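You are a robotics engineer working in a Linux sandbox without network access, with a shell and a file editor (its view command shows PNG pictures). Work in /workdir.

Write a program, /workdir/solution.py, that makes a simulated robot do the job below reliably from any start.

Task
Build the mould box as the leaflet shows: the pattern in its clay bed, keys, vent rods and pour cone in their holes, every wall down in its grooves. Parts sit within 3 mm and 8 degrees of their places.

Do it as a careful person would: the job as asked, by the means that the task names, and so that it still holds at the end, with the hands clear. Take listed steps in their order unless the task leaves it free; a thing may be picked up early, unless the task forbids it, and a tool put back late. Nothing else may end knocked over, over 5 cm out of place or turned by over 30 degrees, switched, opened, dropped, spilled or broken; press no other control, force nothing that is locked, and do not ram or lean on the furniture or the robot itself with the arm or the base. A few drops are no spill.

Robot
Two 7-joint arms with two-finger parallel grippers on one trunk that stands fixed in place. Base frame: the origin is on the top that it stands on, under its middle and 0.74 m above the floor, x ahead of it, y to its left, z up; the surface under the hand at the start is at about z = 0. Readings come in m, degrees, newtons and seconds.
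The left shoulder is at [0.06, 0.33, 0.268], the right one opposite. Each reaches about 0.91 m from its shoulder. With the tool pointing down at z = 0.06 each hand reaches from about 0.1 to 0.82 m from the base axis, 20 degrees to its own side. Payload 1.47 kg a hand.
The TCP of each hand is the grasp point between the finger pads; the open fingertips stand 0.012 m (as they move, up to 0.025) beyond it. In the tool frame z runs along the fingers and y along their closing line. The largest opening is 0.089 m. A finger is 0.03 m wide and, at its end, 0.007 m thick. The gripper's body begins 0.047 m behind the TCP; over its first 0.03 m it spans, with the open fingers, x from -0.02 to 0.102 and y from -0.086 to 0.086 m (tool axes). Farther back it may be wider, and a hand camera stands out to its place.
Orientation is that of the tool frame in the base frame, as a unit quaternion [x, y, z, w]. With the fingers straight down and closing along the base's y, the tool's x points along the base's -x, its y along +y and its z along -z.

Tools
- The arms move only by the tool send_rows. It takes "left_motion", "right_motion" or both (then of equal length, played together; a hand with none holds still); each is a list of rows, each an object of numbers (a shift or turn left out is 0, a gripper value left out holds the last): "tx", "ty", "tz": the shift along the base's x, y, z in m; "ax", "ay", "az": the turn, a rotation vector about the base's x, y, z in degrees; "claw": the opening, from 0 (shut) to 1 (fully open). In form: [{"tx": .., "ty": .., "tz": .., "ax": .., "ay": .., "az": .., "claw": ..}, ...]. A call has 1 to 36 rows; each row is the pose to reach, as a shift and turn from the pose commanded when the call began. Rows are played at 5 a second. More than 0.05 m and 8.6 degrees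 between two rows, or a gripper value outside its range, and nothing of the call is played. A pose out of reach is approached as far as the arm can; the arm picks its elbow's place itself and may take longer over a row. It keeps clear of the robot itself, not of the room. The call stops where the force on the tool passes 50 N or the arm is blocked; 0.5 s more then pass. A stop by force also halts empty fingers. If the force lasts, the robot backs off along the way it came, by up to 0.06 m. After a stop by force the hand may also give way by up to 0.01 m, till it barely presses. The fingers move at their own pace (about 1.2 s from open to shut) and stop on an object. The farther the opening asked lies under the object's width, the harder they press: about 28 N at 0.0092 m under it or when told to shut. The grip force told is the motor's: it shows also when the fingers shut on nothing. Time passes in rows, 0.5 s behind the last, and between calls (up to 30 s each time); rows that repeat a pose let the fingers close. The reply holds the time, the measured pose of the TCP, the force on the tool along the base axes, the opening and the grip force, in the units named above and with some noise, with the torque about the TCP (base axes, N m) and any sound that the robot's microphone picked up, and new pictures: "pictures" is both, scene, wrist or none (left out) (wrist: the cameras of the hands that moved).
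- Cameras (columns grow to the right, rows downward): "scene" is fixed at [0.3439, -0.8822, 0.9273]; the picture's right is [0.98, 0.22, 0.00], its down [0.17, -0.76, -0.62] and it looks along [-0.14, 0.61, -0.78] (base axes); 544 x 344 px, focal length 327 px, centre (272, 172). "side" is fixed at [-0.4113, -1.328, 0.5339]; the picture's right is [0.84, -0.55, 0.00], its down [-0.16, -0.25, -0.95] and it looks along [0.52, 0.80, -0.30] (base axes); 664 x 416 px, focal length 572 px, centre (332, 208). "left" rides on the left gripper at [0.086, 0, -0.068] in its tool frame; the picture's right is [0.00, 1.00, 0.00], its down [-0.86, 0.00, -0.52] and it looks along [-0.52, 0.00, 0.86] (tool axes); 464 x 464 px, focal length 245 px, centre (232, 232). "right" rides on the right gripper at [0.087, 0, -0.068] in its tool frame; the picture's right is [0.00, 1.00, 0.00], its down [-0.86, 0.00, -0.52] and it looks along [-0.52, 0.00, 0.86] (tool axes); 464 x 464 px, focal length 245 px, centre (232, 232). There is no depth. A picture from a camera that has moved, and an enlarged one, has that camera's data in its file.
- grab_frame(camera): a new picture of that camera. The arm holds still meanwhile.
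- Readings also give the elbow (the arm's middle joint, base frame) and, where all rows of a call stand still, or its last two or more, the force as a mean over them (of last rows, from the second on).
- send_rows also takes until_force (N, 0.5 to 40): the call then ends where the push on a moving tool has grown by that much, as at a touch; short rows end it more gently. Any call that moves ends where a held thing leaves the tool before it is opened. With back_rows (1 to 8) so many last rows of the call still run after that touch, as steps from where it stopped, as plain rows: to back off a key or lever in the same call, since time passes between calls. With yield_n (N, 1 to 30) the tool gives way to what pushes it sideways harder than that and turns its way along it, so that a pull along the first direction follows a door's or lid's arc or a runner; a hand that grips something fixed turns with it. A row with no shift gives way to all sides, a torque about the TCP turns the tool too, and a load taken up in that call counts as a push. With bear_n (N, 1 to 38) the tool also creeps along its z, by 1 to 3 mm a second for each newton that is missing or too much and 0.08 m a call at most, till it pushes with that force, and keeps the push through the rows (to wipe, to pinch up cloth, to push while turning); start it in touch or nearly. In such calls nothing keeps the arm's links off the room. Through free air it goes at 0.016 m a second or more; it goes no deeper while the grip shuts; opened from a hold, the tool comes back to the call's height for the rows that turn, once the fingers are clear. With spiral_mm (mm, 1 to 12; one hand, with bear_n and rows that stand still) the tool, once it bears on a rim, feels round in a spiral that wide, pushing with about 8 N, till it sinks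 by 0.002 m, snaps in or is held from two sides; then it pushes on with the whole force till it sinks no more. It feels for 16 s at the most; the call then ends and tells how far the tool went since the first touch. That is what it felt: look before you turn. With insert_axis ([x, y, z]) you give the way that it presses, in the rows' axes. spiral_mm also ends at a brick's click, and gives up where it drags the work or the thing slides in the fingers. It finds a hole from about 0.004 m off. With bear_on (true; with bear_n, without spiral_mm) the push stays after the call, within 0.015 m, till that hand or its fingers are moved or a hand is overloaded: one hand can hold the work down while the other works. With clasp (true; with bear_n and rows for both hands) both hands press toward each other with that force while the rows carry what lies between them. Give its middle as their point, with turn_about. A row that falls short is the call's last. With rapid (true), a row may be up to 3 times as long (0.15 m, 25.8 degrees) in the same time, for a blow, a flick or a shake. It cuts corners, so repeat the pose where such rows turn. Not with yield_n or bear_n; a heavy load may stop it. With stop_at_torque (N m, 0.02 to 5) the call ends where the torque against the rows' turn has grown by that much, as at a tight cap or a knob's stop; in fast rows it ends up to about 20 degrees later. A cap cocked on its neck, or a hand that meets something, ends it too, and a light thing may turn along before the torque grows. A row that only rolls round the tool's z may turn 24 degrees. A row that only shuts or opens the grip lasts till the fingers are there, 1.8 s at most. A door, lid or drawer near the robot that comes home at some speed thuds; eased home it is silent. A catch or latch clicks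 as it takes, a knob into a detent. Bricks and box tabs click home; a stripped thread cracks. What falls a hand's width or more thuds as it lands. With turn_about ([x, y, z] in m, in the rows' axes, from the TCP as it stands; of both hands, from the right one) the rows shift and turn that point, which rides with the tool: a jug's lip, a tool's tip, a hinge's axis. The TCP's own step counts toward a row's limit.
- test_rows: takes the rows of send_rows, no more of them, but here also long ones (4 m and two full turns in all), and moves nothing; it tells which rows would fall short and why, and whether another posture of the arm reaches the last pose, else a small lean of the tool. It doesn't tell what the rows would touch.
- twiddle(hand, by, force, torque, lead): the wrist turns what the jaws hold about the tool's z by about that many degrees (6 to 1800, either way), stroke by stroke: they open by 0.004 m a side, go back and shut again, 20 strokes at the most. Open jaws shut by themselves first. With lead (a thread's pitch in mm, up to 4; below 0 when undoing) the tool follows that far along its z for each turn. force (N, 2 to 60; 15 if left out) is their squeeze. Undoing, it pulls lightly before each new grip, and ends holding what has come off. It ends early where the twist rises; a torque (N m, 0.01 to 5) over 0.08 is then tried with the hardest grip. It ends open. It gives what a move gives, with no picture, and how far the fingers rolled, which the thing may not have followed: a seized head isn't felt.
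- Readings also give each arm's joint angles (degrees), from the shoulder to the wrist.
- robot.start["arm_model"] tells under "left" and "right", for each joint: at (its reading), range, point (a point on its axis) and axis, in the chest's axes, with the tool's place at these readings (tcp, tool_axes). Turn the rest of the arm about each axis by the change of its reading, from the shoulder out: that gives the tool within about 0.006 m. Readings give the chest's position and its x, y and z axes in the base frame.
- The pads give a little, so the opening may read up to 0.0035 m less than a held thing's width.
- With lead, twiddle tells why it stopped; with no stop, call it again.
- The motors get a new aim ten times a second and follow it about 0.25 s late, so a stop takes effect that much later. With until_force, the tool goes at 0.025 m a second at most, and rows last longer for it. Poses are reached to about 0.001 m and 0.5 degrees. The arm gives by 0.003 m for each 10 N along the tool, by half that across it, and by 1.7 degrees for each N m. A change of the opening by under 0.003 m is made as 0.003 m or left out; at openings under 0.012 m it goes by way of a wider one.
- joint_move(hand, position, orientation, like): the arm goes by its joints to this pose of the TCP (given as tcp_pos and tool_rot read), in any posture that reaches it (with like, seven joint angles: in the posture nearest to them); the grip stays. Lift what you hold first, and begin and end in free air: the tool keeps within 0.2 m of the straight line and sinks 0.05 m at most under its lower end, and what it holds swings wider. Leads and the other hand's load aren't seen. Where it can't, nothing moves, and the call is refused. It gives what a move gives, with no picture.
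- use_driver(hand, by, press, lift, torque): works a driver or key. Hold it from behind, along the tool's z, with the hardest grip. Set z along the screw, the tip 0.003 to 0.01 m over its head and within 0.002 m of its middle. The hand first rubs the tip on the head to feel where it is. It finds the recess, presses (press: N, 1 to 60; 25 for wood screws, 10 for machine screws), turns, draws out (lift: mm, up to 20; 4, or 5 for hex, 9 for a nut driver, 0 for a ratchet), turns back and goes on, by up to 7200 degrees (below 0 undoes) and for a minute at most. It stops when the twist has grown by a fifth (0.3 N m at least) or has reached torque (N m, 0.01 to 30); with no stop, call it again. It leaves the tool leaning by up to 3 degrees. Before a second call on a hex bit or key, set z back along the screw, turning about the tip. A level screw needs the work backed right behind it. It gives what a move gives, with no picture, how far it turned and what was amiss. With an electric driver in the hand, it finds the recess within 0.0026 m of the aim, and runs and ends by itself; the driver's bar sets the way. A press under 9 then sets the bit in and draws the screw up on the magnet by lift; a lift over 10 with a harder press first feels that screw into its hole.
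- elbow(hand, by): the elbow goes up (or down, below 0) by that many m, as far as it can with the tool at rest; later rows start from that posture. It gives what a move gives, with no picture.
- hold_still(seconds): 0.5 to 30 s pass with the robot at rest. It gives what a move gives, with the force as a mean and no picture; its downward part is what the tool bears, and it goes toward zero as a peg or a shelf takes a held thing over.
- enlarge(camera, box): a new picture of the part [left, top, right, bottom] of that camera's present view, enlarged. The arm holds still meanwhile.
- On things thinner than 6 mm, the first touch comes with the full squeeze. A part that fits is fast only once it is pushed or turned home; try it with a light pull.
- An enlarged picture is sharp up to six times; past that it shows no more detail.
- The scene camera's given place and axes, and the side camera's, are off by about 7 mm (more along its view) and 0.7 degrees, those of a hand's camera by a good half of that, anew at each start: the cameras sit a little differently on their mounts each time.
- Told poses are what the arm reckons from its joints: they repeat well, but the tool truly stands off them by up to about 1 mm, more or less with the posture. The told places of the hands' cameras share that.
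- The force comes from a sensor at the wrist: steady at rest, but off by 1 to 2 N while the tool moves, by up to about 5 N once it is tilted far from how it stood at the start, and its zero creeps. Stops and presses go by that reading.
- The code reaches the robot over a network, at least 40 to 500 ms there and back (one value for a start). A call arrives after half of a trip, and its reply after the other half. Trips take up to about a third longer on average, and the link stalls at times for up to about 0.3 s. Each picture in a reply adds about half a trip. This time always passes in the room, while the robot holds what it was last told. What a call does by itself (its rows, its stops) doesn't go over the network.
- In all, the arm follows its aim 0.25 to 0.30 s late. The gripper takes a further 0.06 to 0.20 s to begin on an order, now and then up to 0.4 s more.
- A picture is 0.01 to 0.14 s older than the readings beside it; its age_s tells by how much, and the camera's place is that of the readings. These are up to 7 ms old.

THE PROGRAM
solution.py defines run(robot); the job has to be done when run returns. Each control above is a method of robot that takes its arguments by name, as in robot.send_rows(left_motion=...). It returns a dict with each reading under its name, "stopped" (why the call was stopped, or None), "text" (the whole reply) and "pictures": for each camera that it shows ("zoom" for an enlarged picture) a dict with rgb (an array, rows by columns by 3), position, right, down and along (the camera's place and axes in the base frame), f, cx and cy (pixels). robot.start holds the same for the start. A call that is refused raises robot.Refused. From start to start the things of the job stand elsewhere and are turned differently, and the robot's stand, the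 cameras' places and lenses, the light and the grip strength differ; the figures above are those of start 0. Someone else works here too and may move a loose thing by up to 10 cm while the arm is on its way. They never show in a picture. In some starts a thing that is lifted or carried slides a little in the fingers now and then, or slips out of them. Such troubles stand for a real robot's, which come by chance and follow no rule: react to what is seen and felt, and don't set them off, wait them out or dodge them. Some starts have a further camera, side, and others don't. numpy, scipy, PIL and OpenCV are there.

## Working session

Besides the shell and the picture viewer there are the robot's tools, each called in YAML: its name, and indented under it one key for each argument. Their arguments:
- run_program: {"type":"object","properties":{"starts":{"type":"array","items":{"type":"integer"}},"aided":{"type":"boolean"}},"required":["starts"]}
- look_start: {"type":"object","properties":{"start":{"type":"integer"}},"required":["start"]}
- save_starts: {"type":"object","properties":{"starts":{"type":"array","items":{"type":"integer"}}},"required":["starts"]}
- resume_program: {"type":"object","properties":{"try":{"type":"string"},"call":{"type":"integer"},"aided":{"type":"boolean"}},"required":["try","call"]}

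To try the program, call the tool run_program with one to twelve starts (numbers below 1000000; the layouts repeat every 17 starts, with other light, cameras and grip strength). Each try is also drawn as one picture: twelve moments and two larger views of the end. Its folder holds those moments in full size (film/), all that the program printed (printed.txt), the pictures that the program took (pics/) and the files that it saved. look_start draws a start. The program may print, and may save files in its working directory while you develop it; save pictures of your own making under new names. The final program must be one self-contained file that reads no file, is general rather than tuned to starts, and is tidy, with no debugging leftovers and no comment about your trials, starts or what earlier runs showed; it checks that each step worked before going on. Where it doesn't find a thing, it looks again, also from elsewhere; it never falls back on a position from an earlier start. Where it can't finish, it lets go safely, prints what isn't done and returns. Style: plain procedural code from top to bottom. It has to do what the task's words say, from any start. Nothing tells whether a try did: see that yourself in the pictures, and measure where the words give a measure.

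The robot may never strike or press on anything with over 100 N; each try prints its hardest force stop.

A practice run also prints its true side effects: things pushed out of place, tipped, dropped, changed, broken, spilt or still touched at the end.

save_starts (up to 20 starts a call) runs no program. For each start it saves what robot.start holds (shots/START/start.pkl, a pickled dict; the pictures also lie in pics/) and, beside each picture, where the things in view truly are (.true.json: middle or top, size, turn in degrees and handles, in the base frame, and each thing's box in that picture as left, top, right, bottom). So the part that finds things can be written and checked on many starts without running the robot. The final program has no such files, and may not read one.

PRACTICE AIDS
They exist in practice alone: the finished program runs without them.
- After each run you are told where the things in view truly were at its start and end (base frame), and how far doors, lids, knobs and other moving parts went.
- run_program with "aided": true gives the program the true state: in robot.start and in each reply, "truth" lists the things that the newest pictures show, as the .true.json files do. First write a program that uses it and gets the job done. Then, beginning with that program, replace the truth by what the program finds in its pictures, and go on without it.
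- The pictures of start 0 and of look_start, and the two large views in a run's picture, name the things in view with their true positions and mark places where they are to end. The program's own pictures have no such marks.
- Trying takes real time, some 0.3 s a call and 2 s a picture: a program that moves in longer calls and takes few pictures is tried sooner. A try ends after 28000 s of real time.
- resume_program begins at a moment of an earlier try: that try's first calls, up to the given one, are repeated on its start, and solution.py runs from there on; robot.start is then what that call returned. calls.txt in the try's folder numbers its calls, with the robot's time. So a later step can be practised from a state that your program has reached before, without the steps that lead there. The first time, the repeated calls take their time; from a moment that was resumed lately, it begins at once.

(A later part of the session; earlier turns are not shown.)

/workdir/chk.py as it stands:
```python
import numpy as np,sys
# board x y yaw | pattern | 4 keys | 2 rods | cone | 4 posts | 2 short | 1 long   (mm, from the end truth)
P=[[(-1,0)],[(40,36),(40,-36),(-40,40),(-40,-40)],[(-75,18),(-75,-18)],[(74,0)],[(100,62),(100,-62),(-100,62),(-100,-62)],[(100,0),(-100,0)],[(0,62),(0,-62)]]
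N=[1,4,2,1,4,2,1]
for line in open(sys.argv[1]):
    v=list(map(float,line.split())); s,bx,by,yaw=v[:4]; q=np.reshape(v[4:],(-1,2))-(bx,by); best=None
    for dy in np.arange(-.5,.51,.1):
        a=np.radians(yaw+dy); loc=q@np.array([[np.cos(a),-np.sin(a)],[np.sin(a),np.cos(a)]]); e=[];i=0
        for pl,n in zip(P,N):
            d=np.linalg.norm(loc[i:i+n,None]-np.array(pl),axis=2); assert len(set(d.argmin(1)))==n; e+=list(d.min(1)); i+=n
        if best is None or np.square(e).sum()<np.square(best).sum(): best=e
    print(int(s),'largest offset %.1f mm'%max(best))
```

View /workdir/runs/040_start234/film.png

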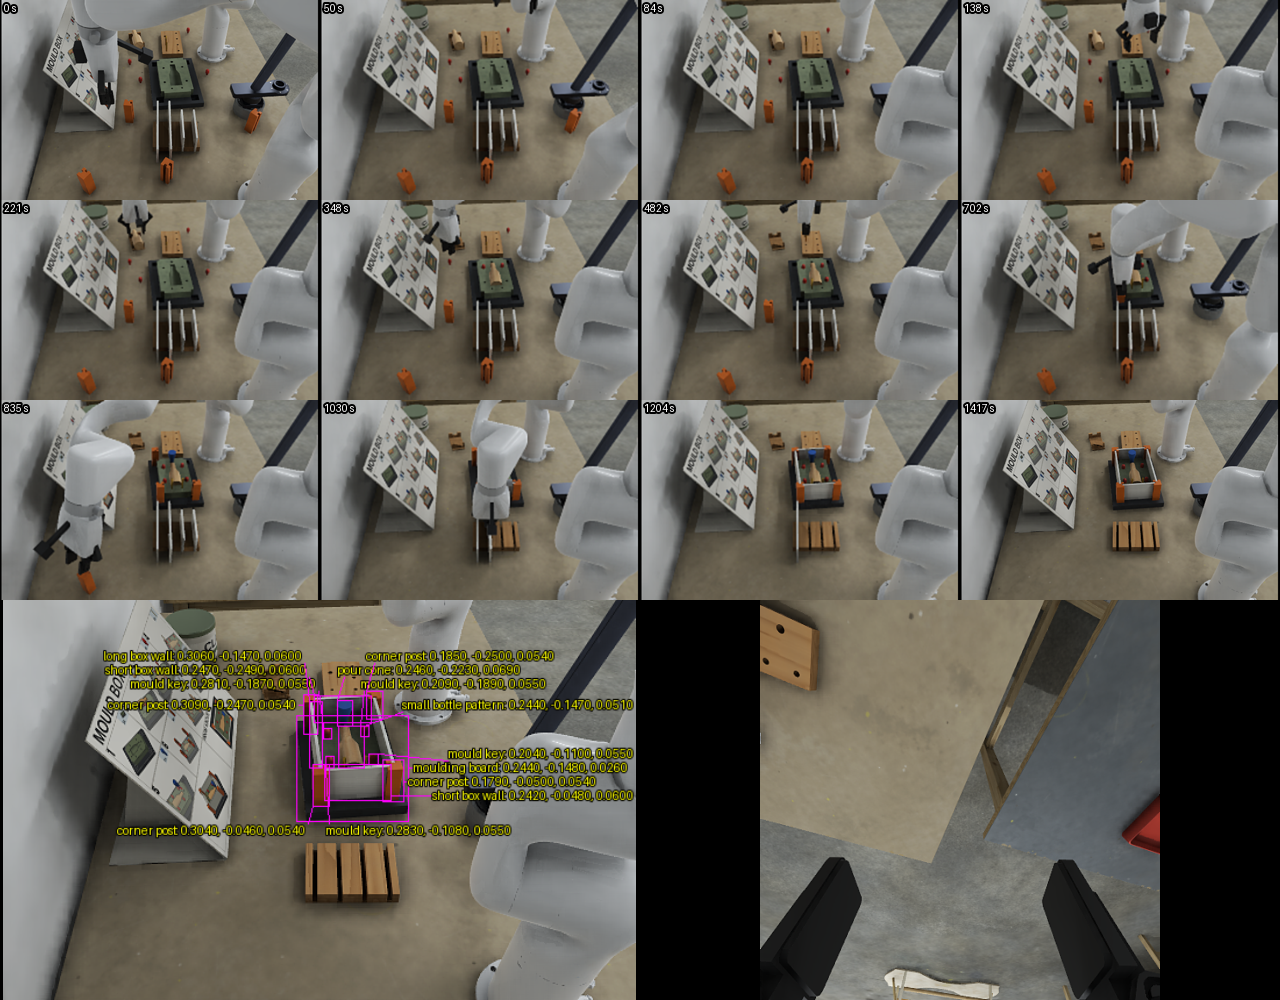

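run_program:
  starts: [240,241,242,243,244,245,246,247,248,249]

```text
start 240: the program ran to its end; ended at 1103 s after 680 calls; force stops 0; side effects: none; picture: runs/041_start240/film.png
truly, at the start (base frame, m): moulding board middle [0.228, -0.142, 0.026], turned -3.0 degrees; small bottle pattern middle [0.341, -0.458, 0.028], turned -166.0 degrees; mould key middle [0.297, -0.586, 0.015], turned -93.0 degrees; mould key middle [0.257, -0.31, 0.015], turned 176.0 degrees; mould key middle [0.43, -0.187, 0.015], turned -180.0 degrees; mould key middle [0.346, -0.318, 0.015], turned 71.0 degrees; vent rod middle [0.212, -0.387, 0.036], turned -78.0 degrees; vent rod middle [0.222, -0.431, 0.036], turned -78.0 degrees; pour cone middle [0.038, -0.436, 0.029], turned -87.0 degrees; corner post middle [0.087, 0.056, 0.044], turned -134.0 degrees; corner post middle [0.397, -0.134, 0.044], turned -98.0 degrees; corner post middle [0.407, 0.017, 0.044], turned -50.0 degrees; corner post middle [0.42, 0.244, 0.044], turned 5.0 degrees; short box wall middle [0.203, 0.142, 0.042], turned -111.0 degrees; short box wall middle [0.239, 0.128, 0.042], turned -111.0 degrees; long box wall middle [0.274, 0.115, 0.042], turned -111.0 degrees
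truly, at the end (base frame, m): moulding board middle [0.228, -0.142, 0.026], turned -3.0 degrees; small bottle pattern middle [0.227, -0.142, 0.051], turned 86.0 degrees; mould key middle [0.187, -0.179, 0.055], turned 35.0 degrees; mould key middle [0.266, -0.18, 0.055], turned -143.0 degrees; mould key middle [0.27, -0.108, 0.055], turned -33.0 degrees; mould key middle [0.191, -0.099, 0.055], turned 159.0 degrees; vent rod middle [0.153, -0.155, 0.068], turned -36.0 degrees; vent rod middle [0.155, -0.12, 0.068], turned -66.0 degrees; pour cone middle [0.303, -0.146, 0.069], turned 61.0 degrees; corner post middle [0.132, -0.074, 0.054], turned -93.0 degrees; corner post middle [0.332, -0.085, 0.054], turned 177.0 degrees; corner post middle [0.325, -0.21, 0.054], turned 87.0 degrees; corner post middle [0.125, -0.198, 0.054], turned -2.0 degrees; short box wall middle [0.128, -0.135, 0.06], turned -93.0 degrees; short box wall middle [0.329, -0.147, 0.06], turned -93.0 degrees; long box wall middle [0.232, -0.079, 0.06], turned 177.0 degrees
cone: the cone is not to be seen; looking again
The mould box is built.

start 241: the program ran to its end; ended at 975 s after 593 calls; force stops 0; side effects: none; picture: runs/041_start241/film.png
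truly, at the start (base frame, m): moulding board middle [0.337, -0.175, 0.026], turned -88.0 degrees; small bottle pattern middle [0.433, -0.383, 0.028], turned -171.0 degrees; mould key middle [0.203, -0.293, 0.015], turned 95.0 degrees; mould key middle [0.484, -0.154, 0.015], turned -25.0 degrees; mould key middle [0.133, -0.4, 0.015], turned -53.0 degrees; mould key middle [0.431, -0.523, 0.015], turned -83.0 degrees; vent rod middle [0.346, -0.36, 0.036], turned -90.0 degrees; vent rod middle [0.346, -0.405, 0.036], turned -90.0 degrees; pour cone middle [0.512, -0.361, 0.029], turned 115.0 degrees; corner post middle [0.513, -0.104, 0.044], turned -58.0 degrees; corner post middle [0.127, -0.122, 0.044], turned 88.0 degrees; corner post middle [0.462, 0.227, 0.044], turned 175.0 degrees; corner post middle [0.52, -0.026, 0.044], turned 102.0 degrees; short box wall middle [0.205, 0.114, 0.042], turned -115.0 degrees; short box wall middle [0.24, 0.098, 0.042], turned -115.0 degrees; long box wall middle [0.274, 0.082, 0.042], turned -115.0 degrees
truly, at the end (base frame, m): moulding board middle [0.337, -0.175, 0.026], turned -88.0 degrees; small bottle pattern middle [0.337, -0.174, 0.051], turned -178.0 degrees; mould key middle [0.302, -0.216, 0.055], turned 142.0 degrees; mould key middle [0.374, -0.214, 0.055], turned -113.0 degrees; mould key middle [0.376, -0.134, 0.055], turned -96.0 degrees; mould key middle [0.296, -0.137, 0.055], turned -52.0 degrees; vent rod middle [0.317, -0.101, 0.068], turned -59.0 degrees; vent rod middle [0.352, -0.1, 0.068], turned -102.0 degrees; pour cone middle [0.339, -0.249, 0.069], turned 162.0 degrees; corner post middle [0.272, -0.077, 0.054], turned -88.0 degrees; corner post middle [0.277, -0.277, 0.054], turned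 2.0 degrees; corner post middle [0.396, -0.073, 0.054], turned -178.0 degrees; corner post middle [0.402, -0.274, 0.054], turned 92.0 degrees; short box wall middle [0.341, -0.275, 0.06], turned -178.0 degrees; short box wall middle [0.335, -0.075, 0.06], turned 2.0 degrees; long box wall middle [0.399, -0.173, 0.06], turned -88.0 degrees
The mould box is built.

start 242: the program ran to its end; ended at 852 s after 549 calls; force stops 0; side effects: none; picture: runs/041_start242/film.png
truly, at the start (base frame, m): moulding board middle [0.343, -0.118, 0.026], turned -105.0 degrees; small bottle pattern middle [0.479, -0.357, 0.028], turned 163.0 degrees; mould key middle [0.416, -0.462, 0.015], turned 35.0 degrees; mould key middle [0.5, -0.136, 0.015], turned 154.0 degrees; mould key middle [0.383, -0.421, 0.015], turned -37.0 degrees; mould key middle [0.184, -0.224, 0.015], turned 149.0 degrees; vent rod middle [0.346, -0.31, 0.036], turned -90.0 degrees; vent rod middle [0.346, -0.355, 0.036], turned -90.0 degrees; pour cone middle [0.27, -0.523, 0.029], turned -159.0 degrees; corner post middle [0.609, 0.276, 0.044], turned 16.0 degrees; corner post middle [0.424, 0.311, 0.044], turned -91.0 degrees; corner post middle [0.317, 0.094, 0.044], turned -174.0 degrees; corner post middle [0.488, 0.292, 0.044], turned -176.0 degrees; short box wall middle [0.276, 0.228, 0.042], turned -92.0 degrees; short box wall middle [0.314, 0.227, 0.042], turned -92.0 degrees; long box wall middle [0.352, 0.225, 0.042], turned -92.0 degrees
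truly, at the end (base frame, m): moulding board middle [0.343, -0.118, 0.026], turned -105.0 degrees; small bottle pattern middle [0.343, -0.117, 0.051], turned 166.0 degrees; mould key middle [0.315, -0.069, 0.055], turned 36.0 degrees; mould key middle [0.367, -0.165, 0.055], turned 109.0 degrees; mould key middle [0.392, -0.089, 0.055], turned -51.0 degrees; mould key middle [0.299, -0.147, 0.055], turned 119.0 degrees; vent rod middle [0.345, -0.041, 0.068], turned -76.0 degrees; vent rod middle [0.38, -0.05, 0.068], turned -135.0 degrees; pour cone middle [0.324, -0.189, 0.069], turned -84.0 degrees; corner post middle [0.377, -0.231, 0.054], turned 75.0 degrees; corner post middle [0.258, -0.199, 0.054], turned -15.0 degrees; corner post middle [0.429, -0.037, 0.054], turned 165.0 degrees; corner post middle [0.309, -0.005, 0.054], turned -105.0 degrees; short box wall middle [0.318, -0.215, 0.06], turned -15.0 degrees; short box wall middle [0.369, -0.022, 0.06], turned -15.0 degrees; long box wall middle [0.403, -0.135, 0.06], turned -105.0 degrees
The mould box is built.

start 243: the program ran to its end; ended at 868 s after 539 calls; force stops 0; side effects: none; picture: runs/041_start243/film.png
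truly, at the start (base frame, m): moulding board middle [0.334, 0.12, 0.026], turned 75.0 degrees; small bottle pattern middle [0.314, -0.17, 0.028], turned -156.0 degrees; mould key middle [0.488, -0.009, 0.015], turned -4.0 degrees; mould key middle [0.118, 0.032, 0.015], turned -136.0 degrees; mould key middle [0.385, -0.07, 0.015], turned -122.0 degrees; mould key middle [0.463, -0.071, 0.015], turned 50.0 degrees; vent rod middle [0.212, -0.123, 0.036], turned -126.0 degrees; vent rod middle [0.185, -0.159, 0.036], turned -126.0 degrees; pour cone middle [0.187, -0.314, 0.029], turned 88.0 degrees; corner post middle [0.589, 0.357, 0.044], turned -37.0 degrees; corner post middle [0.4, 0.395, 0.044], turned 21.0 degrees; corner post middle [0.471, 0.446, 0.044], turned 170.0 degrees; corner post middle [0.412, 0.328, 0.044], turned -95.0 degrees; short box wall middle [0.229, 0.381, 0.042], turned -73.0 degrees; short box wall middle [0.265, 0.392, 0.042], turned -73.0 degrees; long box wall middle [0.302, 0.404, 0.042], turned -73.0 degrees
truly, at the end (base frame, m): moulding board middle [0.334, 0.12, 0.026], turned 75.0 degrees; small bottle pattern middle [0.333, 0.119, 0.051], turned 164.0 degrees; mould key middle [0.309, 0.167, 0.055], turned 41.0 degrees; mould key middle [0.284, 0.091, 0.055], turned -76.0 degrees; mould key middle [0.378, 0.149, 0.055], turned -93.0 degrees; mould key middle [0.362, 0.071, 0.055], turned 80.0 degrees; vent rod middle [0.331, 0.042, 0.068], turned -176.0 degrees; vent rod middle [0.297, 0.052, 0.068], turned -54.0 degrees; pour cone middle [0.352, 0.192, 0.069], turned 73.0 degrees; corner post middle [0.247, 0.039, 0.054], turned -15.0 degrees; corner post middle [0.368, 0.007, 0.054], turned 75.0 degrees; corner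 post middle [0.42, 0.2, 0.054], turned 165.0 degrees; corner post middle [0.299, 0.232, 0.054], turned -105.0 degrees; short box wall middle [0.36, 0.216, 0.06], turned 165.0 degrees; short box wall middle [0.308, 0.022, 0.06], turned -15.0 degrees; long box wall middle [0.273, 0.135, 0.06], turned -105.0 degrees
The mould box is built.

start 244: the program ran to its end; ended at 866 s after 541 calls; force stops 0; side effects: none; picture: runs/041_start244/film.png
truly, at the start (base frame, m): moulding board middle [0.333, -0.038, 0.026], turned -101.0 degrees; small bottle pattern middle [0.401, -0.303, 0.028], turned 160.0 degrees; mould key middle [0.551, -0.335, 0.015], turned 139.0 degrees; mould key middle [0.467, -0.471, 0.015], turned -49.0 degrees; mould key middle [0.319, -0.495, 0.015], turned -131.0 degrees; mould key middle [0.117, -0.416, 0.015], turned -68.0 degrees; vent rod middle [0.299, -0.244, 0.036], turned -99.0 degrees; vent rod middle [0.292, -0.288, 0.036], turned -99.0 degrees; pour cone middle [0.521, -0.08, 0.029], turned -157.0 degrees; corner post middle [0.413, 0.291, 0.044], turned -5.0 degrees; corner post middle [0.644, 0.278, 0.044], turned -49.0 degrees; corner post middle [0.418, 0.223, 0.044], turned -53.0 degrees; corner post middle [0.441, 0.168, 0.044], turned 62.0 degrees; short box wall middle [0.154, 0.22, 0.042], turned -72.0 degrees; short box wall middle [0.191, 0.231, 0.042], turned -72.0 degrees; long box wall middle [0.227, 0.243, 0.042], turned -72.0 degrees
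truly, at the end (base frame, m): moulding board middle [0.333, -0.038, 0.026], turned -101.0 degrees; small bottle pattern middle [0.333, -0.037, 0.051], turned -11.0 degrees; mould key middle [0.361, -0.084, 0.055], turned 129.0 degrees; mould key middle [0.38, -0.007, 0.055], turned -45.0 degrees; mould key middle [0.301, 0.008, 0.055], turned -111.0 degrees; mould key middle [0.29, -0.071, 0.055], turned 25.0 degrees; vent rod middle [0.365, 0.032, 0.068], turned 27.0 degrees; vent rod middle [0.329, 0.038, 0.068], turned -94.0 degrees; pour cone middle [0.319, -0.111, 0.069], turned -154.0 degrees; corner post middle [0.413, 0.048, 0.054], turned 169.0 degrees; corner post middle [0.253, -0.126, 0.054], turned -11.0 degrees; corner post middle [0.291, 0.071, 0.054], turned -101.0 degrees; corner post middle [0.375, -0.149, 0.054], turned 79.0 degrees; short box wall middle [0.315, -0.137, 0.06], turned -11.0 degrees; short box wall middle [0.353, 0.06, 0.06], turned -10.0 degrees; long box wall middle [0.394, -0.05, 0.06], turned -101.0 degrees
The mould box is built.

start 245: the program ran to its end; ended at 1024 s after 678 calls; force stops 0; side effects: none; picture: runs/041_start245/film.png
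truly, at the start (base frame, m): moulding board middle [0.351, -0.134, 0.026], turned 169.0 degrees; small bottle pattern middle [0.382, -0.33, 0.028], turned -158.0 degrees; mould key middle [0.145, -0.194, 0.015], turned -45.0 degrees; mould key middle [0.432, -0.427, 0.015], turned -106.0 degrees; mould key middle [0.478, -0.327, 0.015], turned -109.0 degrees; mould key middle [0.176, -0.268, 0.015], turned -140.0 degrees; vent rod middle [0.296, -0.31, 0.036], turned -90.0 degrees; vent rod middle [0.296, -0.355, 0.036], turned -90.0 degrees; pour cone middle [0.24, -0.523, 0.029], turned 30.0 degrees; corner post middle [0.526, 0.304, 0.044], turned 149.0 degrees; corner post middle [0.102, 0.068, 0.044], turned -75.0 degrees; corner post middle [0.398, 0.023, 0.044], turned -138.0 degrees; corner post middle [0.466, 0.125, 0.044], turned 35.0 degrees; short box wall middle [0.212, 0.147, 0.042], turned -89.0 degrees; short box wall middle [0.25, 0.148, 0.042], turned -89.0 degrees; long box wall middle [0.288, 0.149, 0.042], turned -89.0 degrees
truly, at the end (base frame, m): moulding board middle [0.351, -0.134, 0.026], turned 169.0 degrees; small bottle pattern middle [0.352, -0.134, 0.051], turned 79.0 degrees; mould key middle [0.305, -0.162, 0.055], turned -70.0 degrees; mould key middle [0.398, -0.102, 0.055], turned -12.0 degrees; mould key middle [0.319, -0.091, 0.055], turned 1.0 degrees; mould key middle [0.382, -0.18, 0.055], turned -90.0 degrees; vent rod middle [0.422, -0.165, 0.068], turned -29.0 degrees; vent rod middle [0.428, -0.13, 0.068], turned 4.0 degrees; pour cone middle [0.278, -0.12, 0.069], turned 124.0 degrees; corner post middle [0.438, -0.214, 0.054], turned 79.0 degrees; corner post middle [0.264, -0.054, 0.054], turned -101.0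 degrees; corner post middle [0.461, -0.092, 0.054], turned 169.0 degrees; corner post middle [0.241, -0.177, 0.054], turned -11.0 degrees; short box wall middle [0.253, -0.117, 0.06], turned -101.0 degrees; short box wall middle [0.45, -0.152, 0.06], turned -101.0 degrees; long box wall middle [0.34, -0.196, 0.06], turned -11.0 degrees
rod: the right arm was stopped in row 4 (right hand): the held thing left the tool; the commanded pose is now the measured one; looking again
The mould box is built.

start 246: the program ran to its end; ended at 796 s after 543 calls; force stops 0; side effects: none; picture: runs/041_start246/film.png
truly, at the start (base frame, m): moulding board middle [0.343, 0.071, 0.026], turned -79.0 degrees; small bottle pattern middle [0.497, -0.205, 0.028], turned -179.0 degrees; vent rod middle [0.362, -0.154, 0.036], turned -92.0 degrees; vent rod middle [0.361, -0.199, 0.036], turned -92.0 degrees; pour cone middle [0.239, -0.413, 0.029], turned 57.0 degrees; corner post middle [0.389, 0.47, 0.044], turned 153.0 degrees; corner post middle [0.508, 0.083, 0.044], turned -98.0 degrees; corner post middle [0.659, 0.333, 0.044], turned 17.0 degrees; corner post middle [0.487, 0.264, 0.044], turned -89.0 degrees; short box wall middle [0.186, 0.312, 0.042], turned -67.0 degrees; short box wall middle [0.221, 0.327, 0.042], turned -67.0 degrees; long box wall middle [0.255, 0.342, 0.042], turned -67.0 degrees; long box wall middle [0.29, 0.357, 0.042], turned -67.0 degrees; leaflet middle [0.657, 0.069, 0.133], turned -93.0 degrees; wall holder middle [0.238, 0.334, 0.012], turned -67.0 degrees; pattern cradle middle [0.497, -0.207, 0.015], turned -5.0 degrees
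truly, at the end (base frame, m): moulding board middle [0.343, 0.071, 0.026], turned -79.0 degrees; small bottle pattern middle [0.343, 0.073, 0.051], turned 11.0 degrees; mould key middle [0.316, 0.026, 0.055], turned 77.0 degrees; mould key middle [0.297, 0.103, 0.055], turned -168.0 degrees; mould key middle [0.387, 0.039, 0.055], turned 124.0 degrees; mould key middle [0.375, 0.118, 0.055], turned -56.0 degrees; vent rod middle [0.347, 0.148, 0.068], turned -142.0 degrees; vent rod middle [0.312, 0.142, 0.068], turned -81.0 degrees; pour cone middle [0.357, -0.001, 0.069], turned 158.0 degrees; corner post middle [0.386, 0.181, 0.054], turned -169.0 degrees; corner post middle [0.301, -0.039, 0.054], turned 11.0 degrees; corner post middle [0.424, -0.015, 0.054], turned 101.0 degrees; corner post middle [0.264, 0.158, 0.054], turned -79.0 degrees; short box wall middle [0.363, -0.027, 0.06], turned -169.0 degrees; short box wall middle [0.325, 0.169, 0.06], turned -169.0 degrees; long box wall middle [0.405, 0.082, 0.06], turned -79.0 degrees
The mould box is built.

start 247: the program ran to its end; ended at 1222 s after 658 calls; force stops 0; side effects: none; picture: runs/041_start247/film.png
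truly, at the start (base frame, m): moulding board middle [0.352, -0.061, 0.026], turned -87.0 degrees; small bottle pattern middle [0.457, -0.282, 0.028], turned -157.0 degrees; mould key middle [0.285, 0.128, 0.015], turned -44.0 degrees; mould key middle [0.229, -0.186, 0.015], turned -13.0 degrees; mould key middle [0.126, -0.209, 0.015], turned 140.0 degrees; mould key middle [0.172, -0.185, 0.015], turned -98.0 degrees; vent rod middle [0.328, -0.292, 0.036], turned -89.0 degrees; vent rod middle [0.329, -0.337, 0.036], turned -89.0 degrees; pour cone middle [0.383, -0.254, 0.029], turned -169.0 degrees; corner post middle [0.358, 0.12, 0.044], turned 145.0 degrees; corner post middle [0.496, 0.04, 0.044], turned -85.0 degrees; corner post middle [0.59, 0.254, 0.044], turned 44.0 degrees; corner post middle [0.609, 0.173, 0.044], turned 19.0 degrees; short box wall middle [0.317, 0.216, 0.042], turned -58.0 degrees; short box wall middle [0.349, 0.236, 0.042], turned -58.0 degrees; long box wall middle [0.381, 0.257, 0.042], turned -58.0 degrees
truly, at the end (base frame, m): moulding board middle [0.352, -0.06, 0.026], turned -87.0 degrees; small bottle pattern middle [0.352, -0.059, 0.051], turned 3.0 degrees; mould key middle [0.39, -0.019, 0.055], turned 4.0 degrees; mould key middle [0.39, -0.098, 0.055], turned -55.0 degrees; mould key middle [0.319, -0.102, 0.055], turned 128.0 degrees; mould key middle [0.31, -0.023, 0.055], turned -168.0 degrees; vent rod middle [0.33, 0.014, 0.068], turned -71.0 degrees; vent rod middle [0.366, 0.016, 0.068], turned -116.0 degrees; pour cone middle [0.357, -0.134, 0.069], turned -150.0 degrees; corner post middle [0.409, 0.043, 0.054], turned -177.0 degrees; corner post middle [0.295, -0.164, 0.054], turned 3.0 degrees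; corner post middle [0.285, 0.036, 0.054], turned -87.0 degrees; corner post middle [0.42, -0.157, 0.054], turned 93.0 degrees; short box wall middle [0.348, 0.039, 0.06], turned 3.0 degrees; short box wall middle [0.358, -0.16, 0.06], turned 3.0 degrees; long box wall middle [0.415, -0.057, 0.06], turned -87.0 degrees
The mould box is built.

start 248: the program ran to its end; ended at 1279 s after 898 calls; force stops 0; side effects: none; picture: runs/041_start248/film.png
truly, at the start (base frame, m): moulding board middle [0.358, -0.219, 0.026], turned 92.0 degrees; small bottle pattern middle [0.489, -0.442, 0.028], turned -165.0 degrees; mould key middle [0.233, -0.347, 0.015], turned 28.0 degrees; mould key middle [0.426, -0.447, 0.015], turned 178.0 degrees; mould key middle [0.401, -0.511, 0.015], turned 95.0 degrees; mould key middle [0.491, -0.271, 0.015], turned -92.0 degrees; vent rod middle [0.341, -0.407, 0.036], turned -95.0 degrees; vent rod middle [0.337, -0.452, 0.036], turned -95.0 degrees; pour cone middle [0.197, -0.162, 0.029], turned 77.0 degrees; corner post middle [0.465, 0.198, 0.044], turned -97.0 degrees; corner post middle [0.293, -0.012, 0.044], turned 168.0 degrees; corner post middle [0.505, -0.194, 0.044], turned -172.0 degrees; corner post middle [0.564, 0.179, 0.044], turned -173.0 degrees; short box wall middle [0.39, 0.043, 0.042], turned -83.0 degrees; short box wall middle [0.427, 0.048, 0.042], turned -83.0 degrees; long box wall middle [0.465, 0.052, 0.042], turned -83.0 degrees
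truly, at the end (base frame, m): moulding board middle [0.358, -0.219, 0.026], turned 92.0 degrees; small bottle pattern middle [0.358, -0.22, 0.051], turned 3.0 degrees; mould key middle [0.319, -0.26, 0.055], turned 30.0 degrees; mould key middle [0.321, -0.181, 0.055], turned -167.0 degrees; mould key middle [0.4, -0.258, 0.055], turned 127.0 degrees; mould key middle [0.393, -0.178, 0.055], turned -120.0 degrees; vent rod middle [0.378, -0.294, 0.068], turned -44.0 degrees; vent rod middle [0.342, -0.294, 0.068], turned -101.0 degrees; pour cone middle [0.354, -0.146, 0.069], turned 65.0 degrees; corner post middle [0.292, -0.121, 0.054], turned -88.0 degrees; corner post middle [0.424, -0.316, 0.054], turned 92.0 degrees; corner post middle [0.416, -0.117, 0.054], turned -178.0 degrees; corner post middle [0.299, -0.322, 0.054], turned 92.0 degrees; short box wall middle [0.363, -0.318, 0.06], turned -178.0 degrees; short box wall middle [0.354, -0.119, 0.06], turned -178.0 degrees; long box wall middle [0.295, -0.221, 0.06], turned -88.0 degrees
rod: the right arm was stopped in row 4 (right hand): the held thing left the tool; the commanded pose is now the measured one; looking again
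post: the left arm was stopped (left hand): the held thing left the tool; the commanded pose is now the measured one; looking again
The mould box is built.

start 249: the program ran to its end; ended at 894 s after 554 calls; force stops 0; side effects: none; picture: runs/041_start249/film.png
truly, at the start (base frame, m): moulding board middle [0.276, 0.11, 0.026], turned 3.0 degrees; small bottle pattern middle [0.468, -0.185, 0.028], turned -155.0 degrees; mould key middle [0.197, -0.176, 0.015], turned -144.0 degrees; mould key middle [0.137, -0.207, 0.015], turned 160.0 degrees; mould key middle [0.156, -0.132, 0.015], turned 130.0 degrees; mould key middle [0.191, -0.23, 0.015], turned 23.0 degrees; vent rod middle [0.357, -0.175, 0.036], turned -85.0 degrees; vent rod middle [0.362, -0.22, 0.036], turned -85.0 degrees; pour cone middle [0.39, -0.074, 0.029], turned 178.0 degrees; corner post middle [0.516, 0.025, 0.044], turned 152.0 degrees; corner post middle [0.462, 0.394, 0.044], turned -57.0 degrees; corner post middle [0.543, 0.343, 0.044], turned -6.0 degrees; corner post middle [0.57, 0.401, 0.044], turned -79.0 degrees; short box wall middle [0.266, 0.314, 0.042], turned -86.0 degrees; short box wall middle [0.304, 0.317, 0.042], turned -86.0 degrees; long box wall middle [0.342, 0.319, 0.042], turned -86.0 degrees
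truly, at the end (base frame, m): moulding board middle [0.276, 0.11, 0.026], turned 3.0 degrees; small bottle pattern middle [0.275, 0.11, 0.051], turned -86.0 degrees; mould key middle [0.314, 0.148, 0.055], turned -156.0 degrees; mould key middle [0.239, 0.069, 0.055], turned -167.0 degrees; mould key middle [0.318, 0.077, 0.055], turned 118.0 degrees; mould key middle [0.235, 0.148, 0.055], turned -109.0 degrees; vent rod middle [0.201, 0.125, 0.068], turned -141.0 degrees; vent rod middle [0.202, 0.088, 0.068], turned -80.0 degrees; pour cone middle [0.35, 0.113, 0.069], turned -180.0 degrees; corner post middle [0.374, 0.178, 0.054], turned -177.0 degrees; corner post middle [0.38, 0.053, 0.054], turned 93.0 degrees; corner post middle [0.173, 0.168, 0.054], turned -87.0 degrees; corner post middle [0.18, 0.043, 0.054], turned 4.0 degrees; short box wall middle [0.176, 0.105, 0.06], turned -87.0 degrees; short box wall middle [0.377, 0.114, 0.06], turned -87.0 degrees; long box wall middle [0.274, 0.173, 0.06], turned 3.0 degrees
The mould box is built.
```

```bash
cd /workdir && ls runs/040_start231 | head; sed -n 300,304p runs/040_start231/calls.txt | cut -c1-260; for s in 231 232 234; do echo $s; awk '{print $0}' runs/040_start$s/calls.txt | grep -n -i "short\|stopped" | cut -c1-200 | head -5; done
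```

```text
calls.txt
film
film.png
pics
printed.txt
solution.py
300 422.7 s grab_frame
301 422.8 s enlarge
302 423.0 s test_rows
303 423.8 s send_rows
304 427.1 s send_rows
231
232
234
```

```bash
cd /workdir && cmp solution.py final_v4.py && cat > e041.txt <<'E'
240 228 -142 -3 227 -142 187 -179 266 -180 270 -108 191 -99 153 -155 155 -120 303 -146 132 -74 332 -85 325 -210 125 -198 128 -135 329 -147 232 -79
241 337 -175 -88 337 -174 302 -216 374 -214 376 -134 296 -137 317 -101 352 -100 339 -249 272 -77 277 -277 396 -73 402 -274 341 -275 335 -75 399 -173
242 343 -118 -105 343 -117 315 -69 367 -165 392 -89 299 -147 345 -41 380 -50 324 -189 377 -231 258 -199 429 -37 309 -5 318 -215 369 -22 403 -135
243 334 120 75 333 119 309 167 284 91 378 149 362 71 331 42 297 52 352 192 247 39 368 7 420 200 299 232 360 216 308 22 273 135
244 333 -38 -101 333 -37 361 -84 380 -7 301 8 290 -71 365 32 329 38 319 -111 413 48 253 -126 291 71 375 -149 315 -137 353 60 394 -50
245 351 -134 169 352 -134 305 -162 398 -102 319 -91 382 -180 422 -165 428 -130 278 -120 438 -214 264 -54 461 -92 241 -177 253 -117 450 -152 340 -196
246 343 71 -79 343 73 316 26 297 103 387 39 375 118 347 148 312 142 357 -1 386 181 301 -39 424 -15 264 158 363 -27 325 169 405 82
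247 352 -60 -87 352 -59 390 -19 390 -98 319 -102 310 -23 330 14 366 16 357 -134 409 43 295 -164 285 36 420 -157 348 39 358 -160 415 -57
248 358 -219 92 358 -220 319 -260 321 -181 400 -258 393 -178 378 -294 342 -294 354 -146 292 -121 424 -316 416 -117 299 -322 363 -318 354 -119 295 -221
249 276 110 3 275 110 314 148 239 69 318 77 235 148 201 125 202 88 350 113 374 178 380 53 173 168 180 43 176 105 377 114 274 173
E
python3 chk.py e041.txt; OMP_NUM_THREADS=1 timeout 540 python3 t37.py 041 e041.txt
```

```text
240 largest offset 1.4 mm
241 largest offset 1.0 mm
242 largest offset 1.1 mm
243 largest offset 1.4 mm
244 largest offset 1.5 mm
245 largest offset 1.4 mm
246 largest offset 1.5 mm
247 largest offset 1.6 mm
248 largest offset 1.5 mm
249 largest offset 1.7 mm
240 short +0.5 mm 0.1 deg (q 0.96) +0.8 mm 0.4 deg (q 0.82) | long +0.8 mm 0.0 deg (q 0.98) +1.0 mm 0.2 deg (q 0.97)
241 short +0.3 mm 0.4 deg (q 0.96) +0.9 mm 0.2 deg (q 0.96) | long +0.9 mm 0.7 deg (q 0.92) +0.4 mm 1.0 deg (q 0.80)
242 short +0.7 mm 0.4 deg (q 0.93) +0.6 mm 0.0 deg (q 0.97) | long +0.8 mm 0.7 deg (q 0.97) +0.6 mm 0.2 deg (q 0.92)
243 short +0.6 mm 0.4 deg (q 0.94) +0.9 mm 0.0 deg (q 0.96) | long +1.2 mm 0.2 deg (q 0.93) +1.1 mm 0.2 deg (q 0.97)
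244 short +0.9 mm 0.0 deg (q 0.96) +0.7 mm 0.3 deg (q 0.93) | long +0.7 mm 0.6 deg (q 0.94) +0.8 mm 0.1 deg (q 0.90)
245 short +0.8 mm 0.0 deg (q 0.81) +0.6 mm 0.0 deg (q 0.95) | long +0.7 mm 0.2 deg (q 0.96) +0.8 mm 0.1 deg (q 0.98)
246 short +1.2 mm 0.3 deg (q 0.95) +1.3 mm 0.2 deg (q 0.92) | long +1.2 mm 0.2 deg (q 0.92) +0.9 mm 1.2 deg (q 0.88)
247 short +1.2 mm 0.0 deg (q 0.84) +1.3 mm 0.2 deg (q 0.94) | long +1.4 mm 0.5 deg (q 0.96) +1.1 mm 0.4 deg (q 0.87)
248 short +1.1 mm 0.0 deg (q 0.94) +0.7 mm 0.1 deg (q 0.93) | long +0.4 mm 0.8 deg (q 0.90) +0.7 mm 0.1 deg (q 0.98)
249 short +0.7 mm 0.2 deg (q 0.95) +0.9 mm 0.0 deg (q 0.84) | long +0.8 mm 0.0 deg (q 0.97) +0.4 mm 0.5 deg (q 0.94)
```

```bash
cd /workdir; ls runs/041_start248/pics | wc -l; ls runs/041_start248/pics | grep png | tr '\n' ' ' | cut -c1-4000; cat mont.py
```

```text
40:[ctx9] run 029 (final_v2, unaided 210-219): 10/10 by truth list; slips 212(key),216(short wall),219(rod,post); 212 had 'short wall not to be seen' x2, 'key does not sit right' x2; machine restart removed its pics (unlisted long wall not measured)
382
000_left.png 000_right.png 000_scene.png 000_side.png 001_left.png 002_right.png 015_left.png 019_left.png 024_left.png 029_left.png 033_left.png 038_left.png 043_left.png 047_left.png 055_right.png 059_right.png 064_right.png 068_right.png 073_right.png 078_right.png 082_right.png 087_right.png 092_right.png 098_right.png 104_right.png 116_left.png 122_left.png 128_left.png 140_right.png 141_zoom.png 152_right.png 153_zoom.png 161_right.png 162_zoom.png 171_right.png 178_right.png 179_zoom.png 189_right.png 190_zoom.png 195_right.png 202_right.png 203_zoom.png 213_right.png 214_zoom.png 219_right.png 226_right.png 227_zoom.png 236_right.png 237_zoom.png 243_right.png 249_right.png 251_zoom.png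 260_right.png 261_zoom.png 267_right.png 273_right.png 274_zoom.png 278_right.png 279_zoom.png 294_left.png 298_left.png 303_left.png 307_left.png 311_left.png 315_left.png 319_left.png 323_left.png 330_right.png 334_right.png 338_right.png 342_right.png 346_right.png 350_right.png 355_right.png 359_right.png 363_right.png 368_right.png 373_right.png 384_left.png 389_left.png 394_left.png 404_right.png 405_zoom.png 415_right.png 416_zoom.png 421_right.png 427_right.png 428_zoom.png 438_right.png 439_zoom.png 444_right.png 450_right.png 451_zoom.png 460_right.png 461_zoom.png 467_right.png 473_right.png 474_zoom.png 478_right.png 479_zoom.png 488_right.png 489_zoom.png 495_right.png 501_right.png 502_zoom.png 506_right.png 507_zoom.png 516_right.png 517_zoom.png 523_right.png 530_right.png 531_zoom.png 535_right.png 536_zoom.png 546_right.png 547_zoom.png 554_right.png 563_right.png 564_zoom.png 584_left.png 585_zoom.png 602_left.png 606_left.png 610_left.png 614_left.png 618_left.png 622_left.png 626_left.png 630_left.png 636_right.png 640_right.png 645_right.png 649_right.png 653_right.png 657_right.png 661_right.png 665_right.png 669_right.png 674_right.png 679_right.png 690_left.png 695_left.png 700_left.png 709_left.png 710_zoom.png 716_left.png 717_zoom.png 726_left.png 727_zoom.png 736_left.png 737_zoom.png 747_left.png 748_zoom.png 753_left.png 754_zoom.png 759_left.png 760_zoom.png 772_left.png 773_zoom.png 782_left.png 783_zoom.png 799_right.png 800_zoom.png 806_right.png 807_zoom.png 818_right.png 819_zoom.png 825_right.png 831_right.png 832_zoom.png 841_right.png 842_zoom.png 853_right.png 859_right.png 860_zoom.png 869_right.png 870_zoom.png 881_right.png 887_right.png 888_zoom.png 897_right.png 898_zoom.png 908_right.png 915_right.png 916_zoom.png 926_right.png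 927_zoom.png 937_right.png 942_right.png 947_right.png 952_right.png 
import pickle,numpy as np,cv2,sys
from PIL import Image
def mont(starts,cam,cols,name,scale=1):
    ims=[]
    for s in starts:
        d=pickle.load(open(f'shots/{s}/start.pkl','rb'))
        im=d['pictures'][cam]['rgb'].copy()
        im=cv2.resize(im,(int(544*scale),int(344*scale)) if cam=='scene' else None,fx=scale,fy=scale,interpolation=cv2.INTER_CUBIC)
        cv2.putText(im,str(s),(5,20),0,0.7,(255,255,0),2)
        ims.append(im)
    while len(ims)%cols: ims.append(ims[0]*0)
    Image.fromarray(np.vstack([np.hstack(ims[i:i+cols]) for i in range(0,len(ims),cols)])).save(name)
mont(range(9),'scene',3,'view/scene_a.png')
mont(range(9,17),'scene',3,'view/scene_b.png')
mont([1,3,4,6,9,10],'right',3,'view/right_a.png')
mont([1,3,4,6,9,10],'left',3,'view/left_a.png')
```

```bash
cd /workdir && python3 - <<'E'
import cv2,numpy as np
d='runs/041_start248/pics/'
n='585_zoom 710_zoom 717_zoom 727_zoom 748_zoom 754_zoom 773_zoom 800_zoom 807_zoom 819_zoom 825_right 942_right'.split()
ims=[]
for f in n:
    im=cv2.imread(d+f+'.png'); s=380/max(im.shape[:2]); im=cv2.resize(im,None,fx=s,fy=s,interpolation=cv2.INTER_AREA)
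    c=np.zeros((380,380,3),np.uint8); c[:im.shape[0],:im.shape[1]]=im[:380,:380]; cv2.putText(c,f,(5,18),0,.6,(0,255,255),2); ims.append(c)
cv2.imwrite('view/p248.png',np.vstack([np.hstack(ims[i:i+4]) for i in (0,4,8)]))
E
```

```text
(no output)
```

View /workdir/view/p248.png

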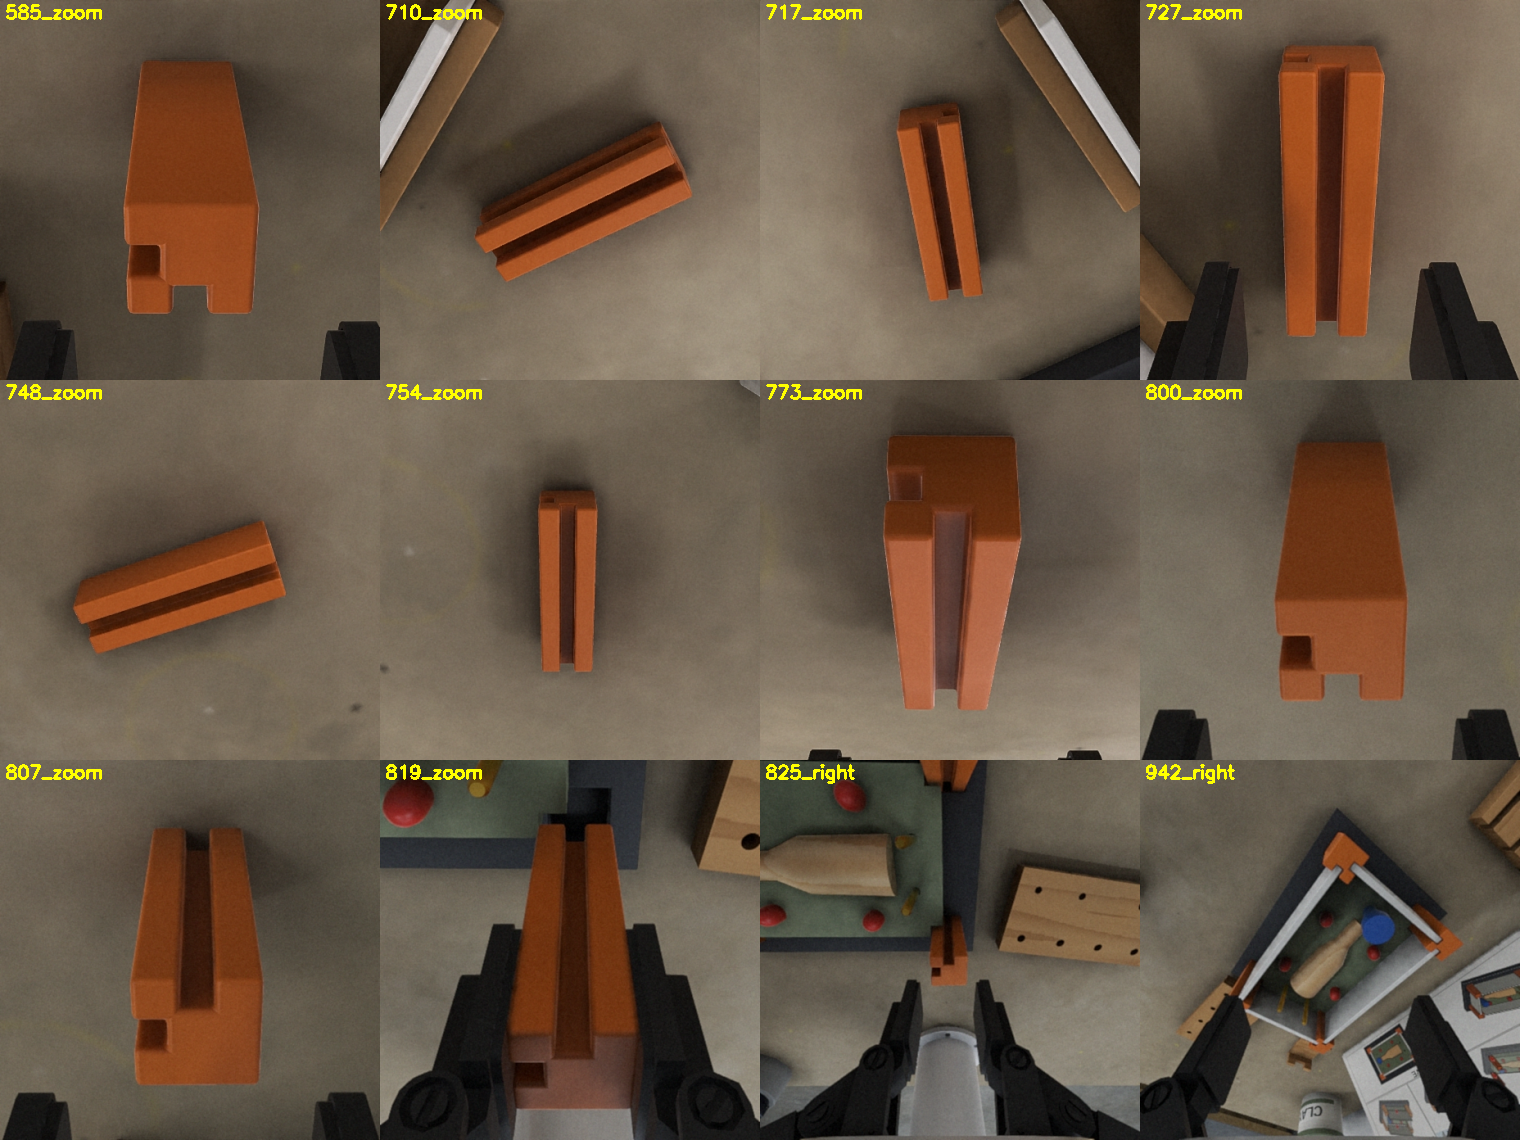

